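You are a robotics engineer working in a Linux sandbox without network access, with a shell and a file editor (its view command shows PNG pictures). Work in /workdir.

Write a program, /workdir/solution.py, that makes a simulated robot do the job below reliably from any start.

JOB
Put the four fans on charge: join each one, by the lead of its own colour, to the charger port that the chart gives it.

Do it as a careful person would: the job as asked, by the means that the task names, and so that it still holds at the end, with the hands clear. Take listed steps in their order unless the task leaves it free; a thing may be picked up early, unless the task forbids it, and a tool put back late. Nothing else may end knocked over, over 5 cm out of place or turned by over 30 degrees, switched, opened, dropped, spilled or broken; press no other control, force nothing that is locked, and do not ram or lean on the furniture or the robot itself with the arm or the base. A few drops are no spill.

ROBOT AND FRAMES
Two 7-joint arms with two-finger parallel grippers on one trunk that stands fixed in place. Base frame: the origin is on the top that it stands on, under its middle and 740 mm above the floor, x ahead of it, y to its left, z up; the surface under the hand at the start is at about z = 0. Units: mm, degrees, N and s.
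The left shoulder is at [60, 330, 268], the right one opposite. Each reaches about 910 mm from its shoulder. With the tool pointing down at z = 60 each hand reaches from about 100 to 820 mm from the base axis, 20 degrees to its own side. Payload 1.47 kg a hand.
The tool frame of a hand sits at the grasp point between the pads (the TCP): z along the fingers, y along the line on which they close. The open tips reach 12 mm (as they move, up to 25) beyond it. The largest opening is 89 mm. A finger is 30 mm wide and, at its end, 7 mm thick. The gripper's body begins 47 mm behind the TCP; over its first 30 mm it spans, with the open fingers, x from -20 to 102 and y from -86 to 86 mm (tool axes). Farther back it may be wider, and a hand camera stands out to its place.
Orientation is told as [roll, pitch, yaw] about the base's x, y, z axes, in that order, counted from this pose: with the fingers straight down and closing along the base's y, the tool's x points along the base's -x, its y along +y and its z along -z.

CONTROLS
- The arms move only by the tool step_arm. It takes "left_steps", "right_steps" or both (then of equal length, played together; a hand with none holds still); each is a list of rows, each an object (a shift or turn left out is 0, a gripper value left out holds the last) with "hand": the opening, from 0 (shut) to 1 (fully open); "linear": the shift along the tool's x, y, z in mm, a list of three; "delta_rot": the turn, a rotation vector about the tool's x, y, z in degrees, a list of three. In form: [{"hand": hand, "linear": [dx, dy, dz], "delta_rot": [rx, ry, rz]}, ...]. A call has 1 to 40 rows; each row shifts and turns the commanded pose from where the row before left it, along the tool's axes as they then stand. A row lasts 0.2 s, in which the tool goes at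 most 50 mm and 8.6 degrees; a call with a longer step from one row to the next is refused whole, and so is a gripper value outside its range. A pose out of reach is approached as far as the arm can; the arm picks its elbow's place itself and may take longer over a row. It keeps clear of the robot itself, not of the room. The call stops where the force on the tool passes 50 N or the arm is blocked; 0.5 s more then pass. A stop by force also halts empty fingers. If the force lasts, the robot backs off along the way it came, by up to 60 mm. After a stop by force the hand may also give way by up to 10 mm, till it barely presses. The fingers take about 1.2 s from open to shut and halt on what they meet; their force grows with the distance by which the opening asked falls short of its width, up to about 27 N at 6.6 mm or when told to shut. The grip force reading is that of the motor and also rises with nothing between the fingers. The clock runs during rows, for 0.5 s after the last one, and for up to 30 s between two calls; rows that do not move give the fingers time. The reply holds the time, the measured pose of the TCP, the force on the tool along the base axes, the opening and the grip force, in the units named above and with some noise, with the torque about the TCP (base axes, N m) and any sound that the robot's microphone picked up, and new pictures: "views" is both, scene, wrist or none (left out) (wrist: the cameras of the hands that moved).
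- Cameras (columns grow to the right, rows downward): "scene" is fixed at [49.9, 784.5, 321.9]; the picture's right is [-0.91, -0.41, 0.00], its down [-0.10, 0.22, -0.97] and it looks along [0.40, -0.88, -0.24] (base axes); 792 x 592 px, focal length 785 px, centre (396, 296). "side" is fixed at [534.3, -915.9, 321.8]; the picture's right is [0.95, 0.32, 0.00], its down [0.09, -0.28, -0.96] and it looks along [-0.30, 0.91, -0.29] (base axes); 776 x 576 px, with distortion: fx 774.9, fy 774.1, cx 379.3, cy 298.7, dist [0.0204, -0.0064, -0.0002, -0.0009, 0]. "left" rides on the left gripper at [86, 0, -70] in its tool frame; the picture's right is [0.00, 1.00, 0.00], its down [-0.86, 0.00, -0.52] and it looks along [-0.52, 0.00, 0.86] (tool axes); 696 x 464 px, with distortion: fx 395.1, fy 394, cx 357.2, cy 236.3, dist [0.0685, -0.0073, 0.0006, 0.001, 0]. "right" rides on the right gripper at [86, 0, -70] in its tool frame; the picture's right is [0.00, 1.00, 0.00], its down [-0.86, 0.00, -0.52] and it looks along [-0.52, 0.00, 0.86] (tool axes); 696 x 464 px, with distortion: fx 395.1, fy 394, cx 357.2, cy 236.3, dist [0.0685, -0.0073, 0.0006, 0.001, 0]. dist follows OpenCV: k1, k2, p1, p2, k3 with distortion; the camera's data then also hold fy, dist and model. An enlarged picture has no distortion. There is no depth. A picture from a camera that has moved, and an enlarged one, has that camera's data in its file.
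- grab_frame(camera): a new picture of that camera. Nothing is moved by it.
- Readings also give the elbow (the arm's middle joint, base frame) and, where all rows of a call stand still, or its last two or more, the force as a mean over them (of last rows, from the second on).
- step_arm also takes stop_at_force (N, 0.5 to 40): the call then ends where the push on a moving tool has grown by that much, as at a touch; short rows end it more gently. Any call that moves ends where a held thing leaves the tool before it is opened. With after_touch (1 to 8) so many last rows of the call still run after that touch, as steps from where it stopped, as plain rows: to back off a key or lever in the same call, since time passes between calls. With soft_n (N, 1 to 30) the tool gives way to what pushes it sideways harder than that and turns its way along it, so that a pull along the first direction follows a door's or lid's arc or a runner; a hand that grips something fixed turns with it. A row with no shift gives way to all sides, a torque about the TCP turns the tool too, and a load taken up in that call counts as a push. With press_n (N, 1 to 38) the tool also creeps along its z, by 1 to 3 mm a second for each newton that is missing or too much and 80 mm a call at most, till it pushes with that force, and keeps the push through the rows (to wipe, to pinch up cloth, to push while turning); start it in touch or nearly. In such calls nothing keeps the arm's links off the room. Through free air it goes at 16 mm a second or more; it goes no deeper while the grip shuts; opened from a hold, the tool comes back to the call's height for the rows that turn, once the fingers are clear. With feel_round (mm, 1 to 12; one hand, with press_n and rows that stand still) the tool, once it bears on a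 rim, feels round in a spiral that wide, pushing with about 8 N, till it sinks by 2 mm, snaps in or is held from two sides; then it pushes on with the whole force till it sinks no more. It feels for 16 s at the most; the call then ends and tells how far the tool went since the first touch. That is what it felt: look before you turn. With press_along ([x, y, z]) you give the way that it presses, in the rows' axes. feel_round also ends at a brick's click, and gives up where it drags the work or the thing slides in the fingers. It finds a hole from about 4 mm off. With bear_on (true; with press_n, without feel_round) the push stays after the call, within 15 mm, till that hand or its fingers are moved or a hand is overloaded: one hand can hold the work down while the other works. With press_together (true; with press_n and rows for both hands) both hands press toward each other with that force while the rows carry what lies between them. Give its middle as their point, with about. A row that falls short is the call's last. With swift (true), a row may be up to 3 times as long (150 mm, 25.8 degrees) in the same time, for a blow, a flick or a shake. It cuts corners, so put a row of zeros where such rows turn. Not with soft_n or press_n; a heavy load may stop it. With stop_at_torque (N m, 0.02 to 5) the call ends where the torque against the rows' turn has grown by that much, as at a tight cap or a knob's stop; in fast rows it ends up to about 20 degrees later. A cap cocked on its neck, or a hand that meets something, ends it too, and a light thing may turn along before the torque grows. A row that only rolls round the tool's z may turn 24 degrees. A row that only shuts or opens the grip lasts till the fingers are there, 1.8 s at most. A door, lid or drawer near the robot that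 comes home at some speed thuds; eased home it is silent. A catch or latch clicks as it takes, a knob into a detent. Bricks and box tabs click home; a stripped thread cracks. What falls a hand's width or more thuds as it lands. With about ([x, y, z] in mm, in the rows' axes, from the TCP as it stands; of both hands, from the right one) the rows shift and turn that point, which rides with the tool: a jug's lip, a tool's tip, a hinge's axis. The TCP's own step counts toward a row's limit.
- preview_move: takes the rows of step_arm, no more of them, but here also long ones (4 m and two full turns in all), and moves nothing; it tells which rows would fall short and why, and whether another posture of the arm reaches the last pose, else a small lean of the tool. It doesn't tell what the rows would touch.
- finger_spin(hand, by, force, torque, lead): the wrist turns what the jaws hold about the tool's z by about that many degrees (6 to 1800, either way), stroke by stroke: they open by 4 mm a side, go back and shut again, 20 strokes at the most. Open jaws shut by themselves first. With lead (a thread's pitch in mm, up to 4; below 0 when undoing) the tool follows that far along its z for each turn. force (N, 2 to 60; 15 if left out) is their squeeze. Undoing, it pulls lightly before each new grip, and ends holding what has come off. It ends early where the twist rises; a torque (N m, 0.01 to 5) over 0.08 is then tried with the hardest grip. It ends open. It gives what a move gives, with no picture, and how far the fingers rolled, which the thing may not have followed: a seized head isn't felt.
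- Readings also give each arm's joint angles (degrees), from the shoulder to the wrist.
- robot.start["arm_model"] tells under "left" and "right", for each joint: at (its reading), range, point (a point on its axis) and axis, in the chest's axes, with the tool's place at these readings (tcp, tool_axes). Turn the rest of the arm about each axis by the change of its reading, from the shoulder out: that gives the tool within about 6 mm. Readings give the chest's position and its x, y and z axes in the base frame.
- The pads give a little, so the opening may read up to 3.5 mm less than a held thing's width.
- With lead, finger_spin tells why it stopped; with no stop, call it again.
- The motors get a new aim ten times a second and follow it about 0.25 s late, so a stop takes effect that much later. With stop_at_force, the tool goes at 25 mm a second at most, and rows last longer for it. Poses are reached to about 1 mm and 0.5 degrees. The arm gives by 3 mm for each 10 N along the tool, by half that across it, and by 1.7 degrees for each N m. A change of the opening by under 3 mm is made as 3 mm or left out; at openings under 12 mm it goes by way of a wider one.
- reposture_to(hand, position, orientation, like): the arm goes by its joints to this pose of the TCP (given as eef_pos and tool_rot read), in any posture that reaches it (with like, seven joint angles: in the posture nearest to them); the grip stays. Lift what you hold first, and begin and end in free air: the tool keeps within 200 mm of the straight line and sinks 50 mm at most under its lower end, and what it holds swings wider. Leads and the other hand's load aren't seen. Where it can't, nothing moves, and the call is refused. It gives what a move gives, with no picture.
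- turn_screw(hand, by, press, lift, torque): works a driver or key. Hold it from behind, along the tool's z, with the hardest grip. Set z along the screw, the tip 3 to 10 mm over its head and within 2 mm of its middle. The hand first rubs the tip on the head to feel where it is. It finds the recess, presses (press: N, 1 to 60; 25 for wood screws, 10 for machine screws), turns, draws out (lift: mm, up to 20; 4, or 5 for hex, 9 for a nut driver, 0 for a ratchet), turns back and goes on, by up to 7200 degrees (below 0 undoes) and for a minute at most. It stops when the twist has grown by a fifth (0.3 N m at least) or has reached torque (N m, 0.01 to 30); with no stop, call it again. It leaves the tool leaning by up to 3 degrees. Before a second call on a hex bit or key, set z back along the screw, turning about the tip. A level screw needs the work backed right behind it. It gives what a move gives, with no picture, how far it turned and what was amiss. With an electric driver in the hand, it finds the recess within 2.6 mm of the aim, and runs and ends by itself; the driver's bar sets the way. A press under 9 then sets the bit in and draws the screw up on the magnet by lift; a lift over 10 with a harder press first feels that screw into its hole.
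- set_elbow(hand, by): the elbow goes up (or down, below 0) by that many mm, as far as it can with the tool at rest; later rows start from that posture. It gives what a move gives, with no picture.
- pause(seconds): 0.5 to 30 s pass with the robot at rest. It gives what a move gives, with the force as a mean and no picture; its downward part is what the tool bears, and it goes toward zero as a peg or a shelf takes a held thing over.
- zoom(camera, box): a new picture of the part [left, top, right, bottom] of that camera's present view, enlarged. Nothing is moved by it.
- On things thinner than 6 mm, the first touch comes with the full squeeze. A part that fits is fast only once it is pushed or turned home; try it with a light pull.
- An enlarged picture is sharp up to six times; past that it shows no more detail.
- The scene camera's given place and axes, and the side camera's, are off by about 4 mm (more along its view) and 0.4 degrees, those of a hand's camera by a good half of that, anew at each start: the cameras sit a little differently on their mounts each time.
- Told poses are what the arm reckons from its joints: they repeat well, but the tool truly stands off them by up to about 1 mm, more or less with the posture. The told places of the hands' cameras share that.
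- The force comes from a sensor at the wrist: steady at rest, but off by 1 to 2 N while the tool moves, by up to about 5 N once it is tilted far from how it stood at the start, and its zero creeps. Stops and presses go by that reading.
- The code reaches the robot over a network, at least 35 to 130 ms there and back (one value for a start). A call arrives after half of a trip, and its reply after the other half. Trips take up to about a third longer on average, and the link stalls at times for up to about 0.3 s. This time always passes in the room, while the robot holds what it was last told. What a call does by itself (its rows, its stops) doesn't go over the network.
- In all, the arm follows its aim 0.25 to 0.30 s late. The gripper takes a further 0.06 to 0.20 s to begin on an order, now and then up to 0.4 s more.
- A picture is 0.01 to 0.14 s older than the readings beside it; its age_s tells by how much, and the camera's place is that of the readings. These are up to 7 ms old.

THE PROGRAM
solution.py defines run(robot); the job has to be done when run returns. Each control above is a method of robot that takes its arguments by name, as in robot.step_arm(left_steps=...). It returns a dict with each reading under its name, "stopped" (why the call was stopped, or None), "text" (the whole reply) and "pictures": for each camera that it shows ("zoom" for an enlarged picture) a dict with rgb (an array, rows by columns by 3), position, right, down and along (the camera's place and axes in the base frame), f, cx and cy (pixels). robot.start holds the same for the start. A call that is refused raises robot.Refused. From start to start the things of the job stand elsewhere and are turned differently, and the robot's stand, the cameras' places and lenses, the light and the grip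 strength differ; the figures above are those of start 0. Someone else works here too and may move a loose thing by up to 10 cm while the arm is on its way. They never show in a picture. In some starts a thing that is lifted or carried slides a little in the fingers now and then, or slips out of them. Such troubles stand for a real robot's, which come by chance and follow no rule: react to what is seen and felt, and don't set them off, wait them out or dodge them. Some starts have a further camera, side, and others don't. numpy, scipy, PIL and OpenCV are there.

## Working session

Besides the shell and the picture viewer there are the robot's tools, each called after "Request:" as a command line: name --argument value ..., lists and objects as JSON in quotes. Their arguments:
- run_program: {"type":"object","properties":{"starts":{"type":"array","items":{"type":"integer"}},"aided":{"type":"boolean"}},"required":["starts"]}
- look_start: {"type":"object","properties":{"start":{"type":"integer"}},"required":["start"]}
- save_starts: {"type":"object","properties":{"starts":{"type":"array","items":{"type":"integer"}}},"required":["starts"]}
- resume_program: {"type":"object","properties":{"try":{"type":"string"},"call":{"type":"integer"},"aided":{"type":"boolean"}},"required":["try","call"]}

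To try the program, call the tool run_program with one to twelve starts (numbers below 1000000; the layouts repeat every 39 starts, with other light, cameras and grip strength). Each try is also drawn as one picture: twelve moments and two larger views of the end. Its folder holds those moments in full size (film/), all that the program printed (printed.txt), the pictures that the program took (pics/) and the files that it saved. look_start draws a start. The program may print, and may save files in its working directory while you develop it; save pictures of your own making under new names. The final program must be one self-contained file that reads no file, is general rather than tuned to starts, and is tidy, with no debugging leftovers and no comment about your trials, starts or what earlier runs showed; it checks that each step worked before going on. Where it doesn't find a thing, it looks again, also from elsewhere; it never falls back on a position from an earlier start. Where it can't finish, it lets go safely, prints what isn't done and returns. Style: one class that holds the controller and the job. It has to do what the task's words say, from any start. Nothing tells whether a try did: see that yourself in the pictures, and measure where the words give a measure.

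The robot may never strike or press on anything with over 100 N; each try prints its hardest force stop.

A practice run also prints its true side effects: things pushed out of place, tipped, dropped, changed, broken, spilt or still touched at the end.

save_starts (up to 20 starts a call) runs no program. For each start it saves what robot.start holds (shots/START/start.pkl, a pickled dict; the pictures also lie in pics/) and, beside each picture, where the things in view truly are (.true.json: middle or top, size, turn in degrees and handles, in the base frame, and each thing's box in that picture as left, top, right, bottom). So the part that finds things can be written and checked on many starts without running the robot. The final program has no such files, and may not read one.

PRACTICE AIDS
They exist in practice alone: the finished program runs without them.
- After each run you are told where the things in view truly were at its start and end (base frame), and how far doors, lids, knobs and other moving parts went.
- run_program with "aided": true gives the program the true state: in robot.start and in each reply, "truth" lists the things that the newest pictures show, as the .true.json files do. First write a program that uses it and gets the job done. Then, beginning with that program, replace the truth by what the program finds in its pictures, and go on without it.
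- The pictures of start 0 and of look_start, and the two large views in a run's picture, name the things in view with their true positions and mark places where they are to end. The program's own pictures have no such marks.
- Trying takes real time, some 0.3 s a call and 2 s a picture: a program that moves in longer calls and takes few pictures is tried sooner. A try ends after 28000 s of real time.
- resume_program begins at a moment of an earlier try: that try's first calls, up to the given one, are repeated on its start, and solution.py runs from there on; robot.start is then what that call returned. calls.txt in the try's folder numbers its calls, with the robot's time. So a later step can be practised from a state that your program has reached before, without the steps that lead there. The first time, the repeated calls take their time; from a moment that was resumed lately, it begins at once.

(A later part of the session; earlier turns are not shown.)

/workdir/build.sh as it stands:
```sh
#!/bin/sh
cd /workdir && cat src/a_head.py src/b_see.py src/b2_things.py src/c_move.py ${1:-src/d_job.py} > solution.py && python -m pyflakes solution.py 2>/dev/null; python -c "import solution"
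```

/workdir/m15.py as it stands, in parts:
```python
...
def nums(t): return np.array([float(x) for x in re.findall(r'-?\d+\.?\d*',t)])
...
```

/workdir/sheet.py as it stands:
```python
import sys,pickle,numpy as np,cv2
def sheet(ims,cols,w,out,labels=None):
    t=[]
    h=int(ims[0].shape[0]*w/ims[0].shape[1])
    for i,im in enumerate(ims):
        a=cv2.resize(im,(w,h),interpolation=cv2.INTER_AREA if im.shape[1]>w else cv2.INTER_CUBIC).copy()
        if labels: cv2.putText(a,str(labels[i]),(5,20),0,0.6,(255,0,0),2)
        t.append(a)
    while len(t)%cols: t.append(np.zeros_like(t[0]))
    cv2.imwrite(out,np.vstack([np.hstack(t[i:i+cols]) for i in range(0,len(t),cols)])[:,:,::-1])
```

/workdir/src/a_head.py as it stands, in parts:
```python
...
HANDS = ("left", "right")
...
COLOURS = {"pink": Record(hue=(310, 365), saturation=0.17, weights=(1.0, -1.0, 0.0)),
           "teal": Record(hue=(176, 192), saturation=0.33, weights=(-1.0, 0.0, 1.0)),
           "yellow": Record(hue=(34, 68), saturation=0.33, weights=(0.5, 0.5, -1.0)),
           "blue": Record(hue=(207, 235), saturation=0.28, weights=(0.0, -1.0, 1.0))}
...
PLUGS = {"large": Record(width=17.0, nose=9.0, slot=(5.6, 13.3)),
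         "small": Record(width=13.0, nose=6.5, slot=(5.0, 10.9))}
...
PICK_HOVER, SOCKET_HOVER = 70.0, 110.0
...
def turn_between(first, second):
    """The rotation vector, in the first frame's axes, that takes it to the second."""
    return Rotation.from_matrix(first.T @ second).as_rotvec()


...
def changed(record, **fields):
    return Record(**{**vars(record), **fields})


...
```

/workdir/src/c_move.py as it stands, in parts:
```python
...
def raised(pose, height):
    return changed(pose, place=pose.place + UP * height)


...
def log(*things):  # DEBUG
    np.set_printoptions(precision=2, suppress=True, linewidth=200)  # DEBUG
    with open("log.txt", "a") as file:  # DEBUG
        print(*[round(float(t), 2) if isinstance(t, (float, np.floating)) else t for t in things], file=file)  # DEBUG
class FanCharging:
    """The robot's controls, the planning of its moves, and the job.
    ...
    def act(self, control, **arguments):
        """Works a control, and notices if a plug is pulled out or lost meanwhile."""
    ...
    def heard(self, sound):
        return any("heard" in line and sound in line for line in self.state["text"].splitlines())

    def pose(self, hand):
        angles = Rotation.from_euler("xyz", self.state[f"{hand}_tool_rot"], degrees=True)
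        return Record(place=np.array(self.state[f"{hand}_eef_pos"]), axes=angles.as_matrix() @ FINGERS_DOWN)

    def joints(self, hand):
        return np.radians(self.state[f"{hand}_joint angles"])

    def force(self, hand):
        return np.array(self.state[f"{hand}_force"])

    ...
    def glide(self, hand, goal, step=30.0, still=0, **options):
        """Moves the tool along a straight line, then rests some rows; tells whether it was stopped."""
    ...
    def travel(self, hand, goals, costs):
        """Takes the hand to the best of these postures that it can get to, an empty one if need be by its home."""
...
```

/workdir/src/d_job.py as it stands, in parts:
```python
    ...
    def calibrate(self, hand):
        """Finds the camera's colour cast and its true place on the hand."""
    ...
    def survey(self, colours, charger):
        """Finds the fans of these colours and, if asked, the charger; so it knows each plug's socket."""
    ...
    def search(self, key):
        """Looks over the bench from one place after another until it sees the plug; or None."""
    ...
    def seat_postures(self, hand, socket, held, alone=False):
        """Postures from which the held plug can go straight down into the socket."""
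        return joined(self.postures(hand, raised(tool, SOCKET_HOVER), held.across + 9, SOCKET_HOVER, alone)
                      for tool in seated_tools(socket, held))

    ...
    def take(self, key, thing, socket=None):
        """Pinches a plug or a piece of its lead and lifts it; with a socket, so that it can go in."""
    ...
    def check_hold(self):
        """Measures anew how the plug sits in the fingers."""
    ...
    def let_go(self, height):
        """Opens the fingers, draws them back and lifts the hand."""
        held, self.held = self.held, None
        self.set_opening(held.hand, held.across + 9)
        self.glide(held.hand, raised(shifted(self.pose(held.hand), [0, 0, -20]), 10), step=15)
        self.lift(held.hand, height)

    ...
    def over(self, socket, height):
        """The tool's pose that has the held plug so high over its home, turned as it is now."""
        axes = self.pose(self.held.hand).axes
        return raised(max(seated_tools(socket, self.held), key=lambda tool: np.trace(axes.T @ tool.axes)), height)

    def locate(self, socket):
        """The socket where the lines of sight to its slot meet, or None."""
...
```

```bash
cd /workdir; cat exp.sh; cat > e3.py <<'EOF'


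def run(robot):
    j = FanCharging(robot)
    for h in HANDS: j.calibrate(h)
    j.survey(COLOURS, charger=True)
    variant = int(abs(robot.start["left_eef_pos"][0]) * 10) % 2
    def nudge(hand, v, **o):
        j.act("step_arm", **{f"{hand}_steps": [{"linear": (np.array(v, float) @ j.pose(hand).axes).tolist()}, {}, {}]}, **o)
    for key in (("blue", "small"), ("pink", "large")) if variant else (("pink", "small"), ("blue", "large")):
        log("==", key, j.calls)
        try:
            j.take(key, j.search(key), j.sockets[key])
        except Setback as why:
            log("SETBACK", why); continue
        hand = j.held.hand
        j.check_hold()
        j.travel(hand, *j.seat_postures(hand, j.sockets[key], j.held))
        socket = j.locate(j.sockets[key]); j.check_hold()
        home = j.over(socket, 0); nose = PLUGS[key[1]].nose
        lean = np.sign(-home.axes[0, 2]); log("lean", lean, hand, np.degrees(j.joints(hand)).round())
        def show(tag):
            log("  ", tag, j.pose(hand).place - home.place, np.degrees(turn_between(home.axes, j.pose(hand).axes)), "F", j.force(hand) - zero, "T", (np.array(j.state[f"{hand}_wrist_torque"]) - tz) * 10, "snap" if j.heard("snap") else "")
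        for off in (0, 1, -1, 2, -2):
            j.glide(hand, changed(home, place=home.place + [off, 0, nose + 5]), step=8)
            j.glide(hand, changed(home, place=home.place + [off, 0, nose + 1]), step=3, still=3)
            zero, tz = j.force(hand), np.array(j.state[f"{hand}_wrist_torque"])
            show(f"off {off}")
            for i in range(int(nose) + 2):
                nudge(hand, [0, 0, -1]); show("   ")
                if (j.force(hand) - zero)[2] > 3 or np.abs(j.force(hand) - zero)[:2].max() > 4: break
            nudge(hand, [0, 0, i + 2]); show("out")
        j.check_hold()
        j.glide(hand, raised(home, nose + 5), step=8)
        j.glide(hand, raised(home, nose + 1), step=3, still=3)
        zero, tz = j.force(hand), np.array(j.state[f"{hand}_wrist_torque"])
        for i in range(26):
            f = j.force(hand) - zero
            nudge(hand, [*np.clip(0.15 * f[:2], -0.7, 0.7), -1]); show("push")
            if j.heard("snap") or (j.force(hand) - zero)[2] > 22: break
        j.check_hold()
        for i in range(8):
            nudge(hand, [0, 0, 1]); show("back")
            if (j.force(hand) - zero)[2] < 1: break
        j.seated.add(key); j.let_go(SOCKET_HOVER)
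EOF
./exp.sh e3.py
```

```text
#!/bin/sh
cd /workdir && cat src/d_job.py $1 > /tmp/job.py && ./build.sh /tmp/job.py
```

Request:
run_program --starts '[3,8,0,6]' --aided true

```text
start 3: the program ran to its end; ended at 254 s after 185 calls; force stops 0; side effects: none; picture: runs/015_start3/film.png
truly, at the start (base frame, mm): pink charging lead middle [349.0, 504.0, 2.0]; large pink plug middle [217.0, 487.0, 5.0], turned -72.0 degrees; small pink plug middle [233.0, 441.0, 5.0], turned -72.0 degrees; teal charging lead middle [343.0, 351.0, 2.0]; large teal plug middle [211.0, 335.0, 5.0], turned -73.0 degrees; small teal plug middle [227.0, 290.0, 5.0], turned -73.0 degrees; yellow charging lead middle [499.0, -245.0, 2.0]; large yellow plug middle [366.0, -239.0, 5.0], turned -82.0 degrees; small yellow plug middle [374.0, -287.0, 5.0], turned -82.0 degrees; blue charging lead middle [260.0, -259.0, 2.0]; large blue plug middle [146.0, -191.0, 5.0], turned -111.0 degrees; small blue plug middle [131.0, -236.0, 5.0], turned -111.0 degrees; blue hand fan middle [442.0, -109.0, 31.0], turned -90.0 degrees; yellow hand fan middle [442.0, -3.0, 31.0], turned -90.0 degrees; pink hand fan middle [442.0, 209.0, 31.0], turned -90.0 degrees; teal hand fan middle [442.0, 103.0, 31.0], turned -90.0 degrees
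truly, at the end (base frame, mm): pink charging lead middle [241.0, 191.0, 28.0]; large pink plug middle [290.0, 88.0, 34.0], turned 35.0 degrees; small pink plug middle [214.0, 411.0, 5.0], turned 2.0 degrees; teal charging lead middle [343.0, 351.0, 2.0]; large teal plug middle [211.0, 335.0, 5.0], turned -73.0 degrees; small teal plug middle [227.0, 290.0, 5.0], turned -73.0 degrees; yellow charging lead middle [499.0, -245.0, 2.0]; large yellow plug middle [366.0, -239.0, 5.0], turned -82.0 degrees; small yellow plug middle [374.0, -287.0, 5.0], turned -82.0 degrees; blue charging lead middle [364.0, -142.0, 37.0]; large blue plug middle [160.0, -186.0, 5.0], turned -83.0 degrees; small blue plug middle [431.0, -110.0, 58.0], turned -89.0 degrees; teal hand fan middle [442.0, 103.0, 31.0], turned -90.0 degrees; pink hand fan middle [442.0, 209.0, 31.0], turned -90.0 degrees; yellow hand fan middle [442.0, -3.0, 31.0], turned -90.0 degrees; blue hand fan middle [441.0, -109.0, 31.0], turned -90.0 degrees

start 8: the program ran to its end; ended at 259 s after 207 calls; force stops 0; side effects: none; picture: runs/015_start8/film.png
truly, at the start (base frame, mm): pink charging lead middle [291.0, 273.0, 2.0]; large pink plug middle [187.0, 355.0, 5.0], turned -118.0 degrees; small pink plug middle [166.0, 312.0, 5.0], turned -118.0 degrees; teal charging lead middle [378.0, 128.0, 19.0]; large teal plug middle [268.0, 193.0, 5.0], turned -106.0 degrees; small teal plug middle [256.0, 146.0, 5.0], turned -106.0 degrees; yellow charging lead middle [282.0, -258.0, 2.0]; large yellow plug middle [162.0, -209.0, 5.0], turned -63.0 degrees; small yellow plug middle [185.0, -251.0, 5.0], turned -63.0 degrees; blue charging lead middle [454.0, -374.0, 2.0];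 large blue plug middle [326.0, -409.0, 5.0], turned -64.0 degrees; small blue plug middle [348.0, -452.0, 5.0], turned -64.0 degrees; pink hand fan middle [442.0, 109.0, 31.0], turned -90.0 degrees; teal hand fan middle [442.0, 3.0, 31.0], turned -90.0 degrees; blue hand fan middle [442.0, -209.0, 31.0], turned -90.0 degrees; yellow hand fan middle [442.0, -103.0, 31.0], turned -90.0 degrees
truly, at the end (base frame, mm): pink charging lead middle [208.0, 484.0, 13.0]; large pink plug middle [221.0, 346.0, 5.0], turned -1.0 degrees; small pink plug middle [303.0, 464.0, 7.0], turned -29.0 degrees; teal charging lead middle [378.0, 128.0, 19.0]; large teal plug middle [268.0, 193.0, 5.0], turned -106.0 degrees; small teal plug middle [256.0, 146.0, 5.0], turned -106.0 degrees; yellow charging lead middle [282.0, -257.0, 2.0]; large yellow plug middle [162.0, -209.0, 5.0], turned -63.0 degrees; small yellow plug middle [185.0, -251.0, 5.0], turned -61.0 degrees; blue charging lead middle [332.0, -143.0, 25.0]; large blue plug middle [272.0, -68.0, 45.0], turned 90.0 degrees; small blue plug middle [334.0, -348.0, 5.0], turned 4.0 degrees; yellow hand fan middle [442.0, -103.0, 31.0], turned -90.0 degrees; teal hand fan middle [442.0, 3.0, 31.0], turned -90.0 degrees; blue hand fan middle [442.0, -209.0, 31.0], turned -90.0 degrees; pink hand fan middle [441.0, 109.0, 31.0], turned -89.0 degrees

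start 0: the program ran to its end; ended at 239 s after 185 calls; force stops 0; side effects: none; picture: runs/015_start0/film.png
truly, at the start (base frame, mm): pink charging lead middle [272.0, 248.0, 2.0]; large pink plug middle [161.0, 266.0, 5.0], turned -117.0 degrees; small pink plug middle [140.0, 223.0, 5.0], turned -117.0 degrees; teal charging lead middle [300.0, 158.0, 2.0]; large teal plug middle [219.0, 134.0, 5.0], turned -124.0 degrees; small teal plug middle [193.0, 94.0, 5.0], turned -124.0 degrees; yellow charging lead middle [344.0, -215.0, 18.0]; large yellow plug middle [217.0, -244.0, 5.0], turned -64.0 degrees; small yellow plug middle [239.0, -287.0, 5.0], turned -64.0 degrees; blue charging lead middle [473.0, -387.0, 2.0]; large blue plug middle [342.0, -408.0, 5.0], turned -71.0 degrees; small blue plug middle [359.0, -453.0, 5.0], turned -71.0 degrees; blue hand fan middle [442.0, -209.0, 31.0], turned -90.0 degrees; yellow hand fan middle [442.0, -103.0, 31.0], turned -90.0 degrees; pink hand fan middle [442.0, 109.0, 31.0], turned -90.0 degrees; teal hand fan middle [442.0, 3.0, 31.0], turned -90.0 degrees
truly, at the end (base frame, mm): pink charging lead middle [353.0, 225.0, 29.0]; large pink plug middle [161.0, 265.0, 5.0], turned -123.0 degrees; small pink plug middle [432.0, 112.0, 62.0], turned -90.0 degrees; teal charging lead middle [300.0, 158.0, 2.0]; large teal plug middle [219.0, 134.0, 5.0], turned -124.0 degrees; small teal plug middle [193.0, 94.0, 5.0], turned -124.0 degrees; yellow charging lead middle [343.0, -214.0, 17.0]; large yellow plug middle [217.0, -244.0, 5.0], turned -64.0 degrees; small yellow plug middle [239.0, -287.0, 5.0], turned -64.0 degrees; blue charging lead middle [330.0, -123.0, 27.0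]; large blue plug middle [272.0, -69.0, 46.0], turned 89.0 degrees; small blue plug middle [333.0, -319.0, 5.0], turned 12.0 degrees; yellow hand fan middle [442.0, -103.0, 31.0], turned -90.0 degrees; teal hand fan middle [442.0, 3.0, 31.0], turned -90.0 degrees; blue hand fan middle [442.0, -209.0, 31.0], turned -90.0 degrees; pink hand fan middle [440.0, 109.0, 31.0], turned -90.0 degrees

start 6: the program ran to its end; ended at 267 s after 191 calls; force stops 0; side effects: cr pink lead is still touched; picture: runs/015_start6/film.png
truly, at the start (base frame, mm): pink charging lead middle [301.0, 536.0, 2.0]; large pink plug middle [178.0, 486.0, 5.0], turned -57.0 degrees; small pink plug middle [205.0, 446.0, 5.0], turned -57.0 degrees; teal charging lead middle [384.0, 307.0, 2.0]; large teal plug middle [255.0, 340.0, 5.0], turned -94.0 degrees; small teal plug middle [253.0, 292.0, 5.0], turned -94.0 degrees; yellow charging lead middle [304.0, -313.0, 3.0]; large yellow plug middle [192.0, -241.0, 5.0], turned -108.0 degrees; small yellow plug middle [176.0, -287.0, 5.0], turned -110.0 degrees; blue charging lead middle [304.0, -320.0, 3.0]; large blue plug middle [178.0, -346.0, 5.0], turned -78.0 degrees; small blue plug middle [190.0, -389.0, 5.0], turned -73.0 degrees; blue hand fan middle [442.0, -109.0, 31.0], turned -90.0 degrees; yellow hand fan middle [442.0, -3.0, 31.0], turned -90.0 degrees; pink hand fan middle [442.0, 209.0, 31.0], turned -90.0 degrees; teal hand fan middle [442.0, 103.0, 31.0], turned -90.0 degrees
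truly, at the end (base frame, mm): pink charging lead middle [258.0, 207.0, 113.0]; large pink plug middle [318.0, 101.0, 177.0], turned 2.0 degrees; small pink plug middle [200.0, 392.0, 7.0], turned -75.0 degrees; teal charging lead middle [384.0, 307.0, 2.0]; large teal plug middle [255.0, 340.0, 5.0], turned -94.0 degrees; small teal plug middle [253.0, 292.0, 5.0], turned -94.0 degrees; yellow charging lead middle [312.0, -281.0, 2.0]; large yellow plug middle [191.0, -241.0, 5.0], turned -105.0 degrees; small yellow plug middle [176.0, -287.0, 5.0], turned -106.0 degrees; blue charging lead middle [296.0, -162.0, 30.0]; large blue plug middle [182.0, -335.0, 5.0], turned -38.0 degrees; small blue plug middle [431.0, -109.0, 58.0], turned 90.0 degrees; teal hand fan middle [442.0, 103.0, 31.0], turned -90.0 degrees; pink hand fan middle [442.0, 209.0, 31.0], turned -90.0 degrees; yellow hand fan middle [442.0, -3.0, 31.0], turned -90.0 degrees; blue hand fan middle [441.0, -110.0, 31.0], turned -90.0 degrees
```

```bash
cd /workdir; cat > fx.py <<'EOF'
import sys,re
from m15 import nums
for l in open(f'runs/{sys.argv[1]}/log.txt'):
    if ' F ' in l:
        tag=l[:l.index('[')].strip(); n=nums(l[l.index('['):])
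        print(f'{tag:7s}','%5.1f%5.1f%5.1f |%5.1f|%5.1f%5.1f%5.1f |%5.1f%5.1f'%(*n[:3],n[4],*n[6:9],*n[9:11]),'SNAP' if 'snap' in l else '')
    elif re.match(r'==|lean|   tight|   socket',l): print(re.sub(r'array|  +',' ',l.strip())[:110])
EOF
python fx.py 015_start3; python fx.py 015_start0 | head -80
```

```text
== ('blue', 'small') 18
tight [ 0.87 -0.41 -0.01] 0.7 ( ([-15.83, 0.5 , -0.79]), 90)
socket [ 431.27 -108.64 41.73]
tight [ 0.64 0.28 -0.02] 0.5 ( ([-17. , 0.11, -0.09]), 1)
lean -1.0 right [108. -29. -72. 151. -83. 43. -79.]
off 0     0.3 -0.0  7.7 |  0.0|  0.0  0.0  0.0 |  0.0  0.0 
          0.1  0.1  6.8 |  0.0| -0.8  0.1  1.3 | -0.1  0.1 
          0.0  0.5  5.9 | -0.1| -1.4 -0.3  2.5 | -0.3  0.3 
         -0.1  0.8  5.5 | -0.4| -2.8 -1.5  6.3 | -0.4 -0.1 
out       0.0  0.5  8.0 | -0.2| -0.7 -0.2 -1.0 |  0.3  0.5 
off 1     0.6 -0.7  8.0 |  0.3|  0.0  0.0  0.0 |  0.0  0.0 
          0.6 -0.5  7.5 |  0.2|  0.0  0.7  1.2 |  0.0 -0.4 
          0.7 -0.3  6.9 |  0.2| -0.2 -0.2  2.8 | -0.1 -0.5 
          0.7  0.2  6.1 |  0.1| -0.9 -0.4  4.7 | -0.6 -0.8 
out       0.8 -0.1  8.9 |  0.3|  0.5  0.3 -0.5 |  0.1  0.2 
off -1   -1.0  0.3  8.1 |  0.0|  0.0  0.0  0.0 |  0.0  0.0 
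         -0.8  0.5  7.4 |  0.0| -0.7  0.0  1.1 |  0.0  0.2 
         -0.7  0.7  6.8 |  0.0| -1.1 -0.6  2.3 | -0.2 -0.2 
         -0.8  1.3  6.1 | -0.1| -1.5 -1.0  3.8 | -0.4 -0.5 
out      -1.2  0.1  8.8 |  0.1| -0.5  0.1 -0.3 | -0.4  0.9 
off 2     2.0 -0.5  7.7 | -0.4|  0.0  0.0  0.0 |  0.0  0.0 
          2.0 -0.5  6.3 | -0.4|  0.0  0.1  0.0 | -0.2  0.1 
          2.0 -0.3  6.3 | -0.5| -1.2 -0.9  3.0 | -0.6 -0.6 
          2.1 -0.0  6.2 | -0.6| -2.2 -1.7  6.6 | -1.2 -0.5 
out       1.7 -0.2  8.4 | -0.4|  0.0 -0.2 -0.2 |  0.0 -0.2 
off -2   -2.8 -0.1  7.8 |  0.1|  0.0  0.0  0.0 |  0.0  0.0 
         -2.8  0.1  6.9 |  0.1|  0.1 -0.1  0.0 |  0.1 -0.1 
         -2.8  0.3  6.7 |  0.0| -0.9 -0.8  3.1 | -0.2 -0.1 
out      -2.8  0.2  8.5 |  0.1|  0.2  0.2 -0.1 | -0.2  0.1 
tight [ 5.57 0.21 -0. ] 0.31 ( ([-21.42, 0.42, -0.51]), 1)
push      0.2 -0.5  7.1 |  0.0| -0.2  0.2  2.1 |  0.1 -0.2 
push      0.2 -0.5  6.4 | -0.1| -0.2 -0.1  3.0 | -0.3 -0.2 
push      0.0 -0.2  5.9 | -0.1| -0.6 -0.9  4.6 | -0.5 -0.6 
push      0.1  0.1  5.6 | -0.2| -1.1 -1.5  5.9 | -0.7 -0.8 
push      0.0  0.1  5.1 | -0.3| -1.6 -1.0  8.4 | -0.1 -1.3 
push     -0.1  0.5  4.2 | -0.3| -1.9 -0.7  9.2 | -0.3 -1.5 
push     -0.2  0.5  4.0 | -0.6| -0.3 -0.3 10.2 |  0.3 -2.3 
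push      0.1  0.4  3.5 | -0.5| -2.0 -0.1 12.3 | -0.4 -1.9 
push      0.0  0.5  3.2 | -0.7| -0.9 -1.4 13.4 | -0.3 -2.2 
push     -0.2  0.4  0.4 | -0.5|  1.3  0.9  7.3 |  0.0 -1.8 SNAP
tight [ 0.64 0.21 -0.02] 0.52 ( ([-16.35, 0.72, -0.7 ]), 1)
back     -0.4  0.1  0.4 | -0.4|  2.3  2.0  3.8 |  0.4 -1.4 
back     -1.2 -0.3  0.4 | -0.2|  1.9  1.9  1.7 |  1.0 -1.4 
back     -1.3 -0.5  0.5 |  0.0|  2.1  2.7 -0.4 |  0.8 -0.4 
== ('pink', 'large') 97
tight [-0.4 -0.11 -0.02] 0.72 ( ([-15.92, 1.14, -0.32]), 90)
socket [271.83 104.31 30.62]
tight [-0.94 0.36 -0.04] 0.7 ( ([-14.62, -0.7 , -0.2 ]), 1)
lean 1.0 left [ 60. 8. -29. 131. 22. 74. 18.]
off 0    -0.0  0.4 10.7 | -0.1|  0.0  0.0  0.0 |  0.0  0.0 
          0.1  0.1  9.6 | -0.1| -0.1  0.2  0.1 | -0.3 -0.2 
          0.2  0.1  8.8 | -0.1|  0.8  0.0  0.7 | -0.3 -0.1 
          0.2 -0.1  8.3 | -0.2|  0.2  0.1  1.9 | -0.2  0.3 
          0.4 -0.0  7.2 | -0.3| -0.1  0.5  4.3 |  0.0  1.2 
out       0.4 -0.1 11.2 | -0.1| -0.2  0.2  0.1 | -0.3 -0.3 
off 1     0.8  0.1  9.3 |  0.1|  0.0  0.0  0.0 |  0.0  0.0 
          0.4  0.3  8.6 |  0.1| -2.3  0.1  0.9 |  0.3  1.2 
          0.8  0.1  8.0 | -0.0| -2.9  0.3  2.4 |  0.3  1.6 
          0.7  0.1  7.7 |  0.1| -1.9  0.2  2.9 |  0.2  1.1 
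          1.1 -0.2  6.5 | -0.1| -2.8  0.5  4.4 |  0.3  2.2 
out       1.0 -0.0 10.2 |  0.4|  0.1  0.0 -0.2 |  0.0  0.2 
off -1   -1.1  0.2 10.4 |  0.4|  0.0  0.0  0.0 |  0.0  0.0 
         -1.3  0.2  9.3 |  0.4|  0.1 -0.2 -0.1 |  0.2  0.2 
         -0.9 -0.0  8.4 |  0.4|  0.3 -0.4  0.1 |  0.2  0.0 
         -0.8 -0.1  8.2 |  0.3|  0.0 -0.3  2.3 |  0.1  0.7 
         -1.0  0.1  7.5 |  0.3|  0.6 -0.4  3.8 |  0.3  0.9 
out      -1.4 -0.0 10.9 |  0.3|  0.1 -0.1  0.0 |  0.1  0.1 
off 2     2.4  0.2 10.8 |  0.2|  0.0  0.0  0.0 |  0.0  0.0 
          2.2  0.2  9.7 |  0.2|  0.2  0.2  0.0 | -0.3  0.3 
          2.4  0.2  9.1 |  0.2|  0.3  0.2  1.2 | -0.2  0.2 
          2.5  0.2  9.1 |  0.1|  0.0  0.5  3.5 | -0.2  0.9 
out       2.4  0.4 10.9 |  0.2|  0.4  0.2 -0.1 | -0.2  0.5 
off -2   -1.9  0.8 10.3 |  0.2|  0.0  0.0  0.0 |  0.0  0.0 
         -2.0  0.7  9.1 |  0.2| -0.4  0.3  0.4 |  0.1  0.6 
         -1.9  0.4  8.6 |  0.1| -0.4 -0.3  1.8 |  0.0  0.8 
         -1.9  0.4  8.2 |  0.1| -0.5 -0.1  2.6 |  0.3  0.9 
         -1.7  0.5  7.0 | -0.0| -0.7  0.2  4.4 |  0.3  1.3 
out      -1.8  0.3 11.3 |  0.2|  0.1  0.0  0.0 |  0.1  0.2 
tight [ 0.81 0.09 -0.03] 0.72 ( ([-14.91, -0.64, 0.98]), 4)
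push      0.4 -0.1  9.2 |  0.4| -0.1  0.2  0.3 | -0.2 -0.4 
push      0.6 -0.1  9.1 |  0.3| -0.5  0.4  3.1 | -0.2  0.2 
push      0.7 -0.1  8.9 |  0.1| -0.9  1.0  6.0 | -0.1  1.4 
push      0.7 -0.1  8.9 |  0.1| -0.2  1.0  8.5 | -0.1  1.6 
push      0.8 -0.1  8.9 | -0.0| -0.5  1.4 11.2 | -0.1  2.4 
push      0.9 -0.1  8.8 | -0.1| -1.1  1.9 14.3 |  0.2  3.1 
push      1.0 -0.2  8.8 | -0.3| -2.3  0.5 16.8 |  0.2  4.1 
push      1.0 -0.3  8.8 | -0.3| -1.1  2.2 19.6 |  0.5  4.4 
push      1.5 -0.2  8.4 | -0.3| -1.3  0.7 21.1 |  0.4  4.3 
push      1.6 -0.0  8.7 | -0.3| -1.3  0.9 20.8 |  0.3  4.6 
push      2.0 -0.1  8.0 | -0.2| -0.4  0.4 22.3 |  0.3  4.5 
tight [-1.3 -0.06 -0.05] 0.73 ( ([-13.85, -1.24, 0.39]), 2)
back      2.0 -0.2  8.0 | -0.2| -0.2  2.2 21.7 |  0.4  4.2 
back      1.9 -0.1  8.0 | -0.1| -0.2 -0.2 18.4 |  0.0  3.5 
back      1.8 -0.1  8.1 |  0.1|  1.0  1.3 15.8 |  0.0  2.7 
back      1.6 -0.0  8.1 |  0.2|  0.9 -1.1 12.6 | -0.4  2.0 
back      1.5 -0.1  8.2 |  0.4|  1.8  0.3 10.1 | -0.1  1.2 
back      1.3  0.1  8.0 |  0.5|  1.6 -2.0  7.0 | -0.5  0.4 
back     -0.2  0.6  7.0 |  0.6|  2.7 -0.1  2.3 | -0.1 -0.5 
back     -0.2  0.8  7.2 |  0.6|  2.6 -0.3  0.9 | -0.4 -0.9 
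== ('pink', 'small') 21
tight [-0.09 -0.48 -0.02] 0.72 ( ([-16.11, 0.44, -0.09]), 90)
socket [431.06 108.93 42.16]
tight [-0.01 0.14 -0.03] 0.74 ( ([-17. , 0.13, -0.4 ]), 1)
lean -1.0 left [105. -26. -69. 153. -91. 40. -71.]
off 0    -0.0  0.1  7.6 | -0.2|  0.0  0.0  0.0 |  0.0  0.0 
          0.2  0.1  6.8 | -0.2|  0.2 -0.1  0.7 |  0.1 -0.3 
          0.4 -0.1  6.1 | -0.3| -0.3  0.1  2.2 |  0.1 -0.4 
          0.4 -0.2  5.7 | -0.3| -0.4  0.5  2.9 |  0.3 -0.5 
          0.3 -0.8  4.9 | -0.4| -1.7  1.3  6.0 |  0.7 -1.0 
out      -0.0  0.1  8.5 | -0.2|  0.2  0.0 -0.1 | -0.1  0.2 
off 1     1.9 -0.4  7.3 | -0.1|  0.0  0.0  0.0 |  0.0  0.0 
          2.2 -0.3  6.3 | -0.1| -0.3  0.0  0.2 | -0.1  0.0 
          1.9 -0.4  5.7 | -0.2| -0.9  0.0  2.3 |  0.0 -0.8 
          1.9 -0.6  5.7 | -0.3| -1.8  0.9  5.2 |  0.7 -0.7 
out       1.3 -0.3  7.8 | -0.1| -0.1  0.0 -0.1 |  0.1  0.0 
off -1   -1.0 -0.0  8.0 |  0.4|  0.0  0.0  0.0 |  0.0  0.0 
         -1.0 -0.0  8.0 |  0.4|  0.0  0.2  0.1 | -0.2  0.0 
         -0.9 -0.0  6.9 |  0.4|  0.0  0.1 -0.1 | -0.1  0.0 
         -0.8 -0.4  6.2 |  0.3| -1.6  1.5  4.8 |  0.5 -0.3 
out      -0.9 -0.5  9.3 |  0.4|  0.2  0.1  0.1 | -0.2  0.4 
off 2     1.7 -0.1  7.6 | -0.1|  0.0  0.0  0.0 |  0.0  0.0 
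          1.8 -0.2  6.8 | -0.1| -0.7 -0.1  0.5 |  0.0 -0.4 
          1.7 -0.2  6.2 | -0.1| -0.9  0.1  2.3 |  0.2 -0.4 
          1.7 -0.4  5.6 | -0.2| -1.0  0.9  3.1 |  0.1 -0.7 
out       1.6 -0.4  8.6 | -0.1| -0.1  0.0 -0.3 |  0.1 -0.3 
off -2   -1.7  0.6  7.8 |  0.4|  0.0  0.0  0.0 |  0.0  0.0 
         -1.8  0.8  6.5 |  0.4|  0.0  0.1  0.1 | -0.1  0.1 
         -1.7  0.6  6.2 |  0.3| -1.0  0.8  2.9 |  0.1 -0.1 
         -1.5  0.1  6.1 |  0.2| -2.6  2.3  8.2 |  1.2 -0.4 
out      -1.6  0.5  9.0 |  0.4|  0.0 -0.2  0.2 |  0.1  0.1 
tight [ 0.69 0.4 -0.02] 0.45 ( ([-16.64, -0.14, -0.65]), 3)
push     -0.3 -0.2  6.3 | -0.0|  0.0  0.1  0.1 | -0.2  0.1 
push     -0.3 -0.4  5.8 | -0.1| -0.8  1.1  2.6 |  0.2 -0.1 
push     -0.1 -0.4  5.7 | -0.3| -1.5  1.6  7.2 |  0.7 -0.6 
push     -0.0 -0.5  5.7 | -0.3| -1.3  1.4  7.1 |  0.6 -0.6 
push      0.3 -0.7  5.6 | -0.5| -0.5  0.9  9.0 |  0.5 -1.6 
push      0.4 -0.8  5.5 | -0.7| -2.7  2.4 13.9 |  0.9 -2.2 
push      1.1 -1.1  5.4 | -0.8| -2.3  2.1 16.0 |  0.4 -2.6 
push      1.7 -1.3  5.0 | -1.1| -1.9  4.1 19.5 |  0.7 -3.3 
push      2.1 -1.2  4.8 | -1.3| -1.3  2.3 21.3 |  0.5 -3.8 
push      2.7 -1.3  4.5 | -1.4| -0.6  3.0 24.2 |  0.5 -4.3 
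tight [0.5 0.16 0.01] 0.56 ( ([-17.2 , -0.66, 0.13]), 8)
back      1.8 -0.0  2.1 | -0.9|  4.5 -1.2  7.5 | -0.8 -2.9 
back      0.9  0.5  2.2 | -0.7|  3.8 -1.6  5.2 | -0.6 -2.3 
back      0.6  0.7  2.3 | -0.6|  5.1 -2.8  1.0 | -1.1 -1.7 
back      0.2  1.2  3.0 | -0.6|  5.6 -2.6 -0.3 | -1.3 -1.6 
== ('blue', 'large') 100
tight [-0.21 0.02 -0.04] 0.59 ( ([-13.88, -0.5 , -0.21]), 90)
socket [271.73 -66.95 31.11]
tight [-0.78 0.51 -0.04] 0.68 ( ([-13.16, -0.65, 0.08]), 1)
lean 1.0 right [ 67. 12. -32. 127. 26. 75. 20.]
off 0    -0.5  0.6 10.1 | -0.1|  0.0  0.0  0.0 |  0.0  0.0 
         -0.6  0.6  9.1 | -0.1|  0.2 -0.2  0.2 |  0.3 -0.3 
         -0.5  0.5  8.4 | -0.1|  0.1 -0.2  1.3 |  0.2  0.0 
         -0.4  0.5  8.0 | -0.2| -0.2 -0.2  2.9 | -0.1  0.6 
         -0.2  0.5  7.9 | -0.4| -0.9 -1.0  6.4 | -0.2  1.4 
out      -0.5  0.5 11.0 | -0.1| -0.3  0.0 -0.2 | -0.1 -0.1 
off 1     0.8  0.1 10.0 |  0.1|  0.0  0.0  0.0 |  0.0  0.0 
          0.9 -0.0  9.0 |  0.1| -0.3  0.1  0.5 |  0.0  0.1 
          0.9 -0.0  8.1 |  0.1| -0.3  0.1  1.9 | -0.3  0.3 
          1.0 -0.0  7.7 |  0.0| -0.5  0.2  2.7 | -0.4  0.7 
          1.2  0.2  7.0 | -0.1| -0.8  0.0  4.1 | -0.5  1.2 
out       0.9  0.2 10.9 |  0.1| -0.3  0.0  0.0 |  0.0 -0.3 
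off -1   -1.4  0.3 10.1 | -0.1|  0.0  0.0  0.0 |  0.0  0.0 
         -1.4  0.4  9.1 | -0.1| -0.1 -0.2  0.0 |  0.2 -0.2 
         -1.0  0.5  8.3 |  0.0|  0.9  0.1  0.9 |  0.3 -0.1 
         -1.0  0.5  8.3 |  0.0|  1.8  0.6  2.6 |  0.4  0.1 
         -0.9  0.4  8.2 | -0.1|  1.5  0.1  5.0 |  0.0  0.6 
out      -2.1  0.8 10.6 | -0.1|  0.1  0.1  0.1 | -0.1  0.1 
off 2     1.8  0.5 10.3 |  0.1|  0.0  0.0  0.0 |  0.0  0.0 
          1.9  0.7  9.3 |  0.1| -0.1  0.1  0.1 | -0.1 -0.1 
          1.9  0.5  8.6 |  0.1| -0.2  0.2  1.2 | -0.1  0.3 
          2.0  0.5  8.1 |  0.0| -0.1  0.1  2.4 | -0.4  0.9 
          2.1  0.7  7.1 | -0.1| -0.7 -0.3  4.4 | -0.3  1.1 
out       2.0  0.5 11.3 |  0.1|  0.2  0.1  0.1 | -0.2  0.2 
off -2   -2.6  0.3 10.7 |  0.0|  0.0  0.0  0.0 |  0.0  0.0 
         -2.7  0.6  9.8 |  0.0| -0.2 -0.1 -0.5 |  0.1  0.2 
         -2.6  0.2  8.7 | -0.1| -0.1  0.0 -0.1 | -0.2  0.1 
         -2.4  0.2  8.6 | -0.2| -0.6 -0.5  2.5 | -0.4  1.2 
```

```bash
cd /workdir
cat > cl.py <<'EOF'
# pictures before a log line matching the pattern
import sys,re,glob,cv2
from sheet import sheet
run,pat,cols,w=sys.argv[1],sys.argv[2],int(sys.argv[3]),int(sys.argv[4]); back=int(sys.argv[5]) if len(sys.argv)>5 else 1
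skip=int(sys.argv[6]) if len(sys.argv)>6 else 0
ims=[];names=[]
for d in sorted(glob.glob(f'runs/{run}*')):
    fs=[f for f in sorted(glob.glob(d+'/pics/*.png'),key=lambda f:int(f.split('/')[-1].split('_')[0])) if not f.split('/')[-1].startswith('000')]
    k=0;seen=set();key=''
    for l in open(d+'/log.txt'):
        if l.startswith('      pic'): k+=1
        if l.startswith('=='): key=''.join(x[0] for x in re.findall(r"'(\w+)'",l))
        if re.search(pat,l) and (key not in seen or skip<0):
            seen.add(key)
            for b in range(back,0,-1):
                if k-b<len(fs): ims.append(cv2.imread(fs[k-b])[:,:,::-1]); names.append(f"{d.split('start')[1]} {key} {fs[k-b].split('/')[-1][:-4]}")
ims,names=ims[max(skip,0):][:24],names[max(skip,0):][:24]
sheet(ims,cols,w,'v/o.png',names); print(len(ims))
EOF
python cl.py 014 "SETBACK.*did not lie" 4 480 2; ls runs/014_start0/pics | wc -l; grep -c "  pic" runs/014_start0/log.txt
```

```text
24
932
462
```

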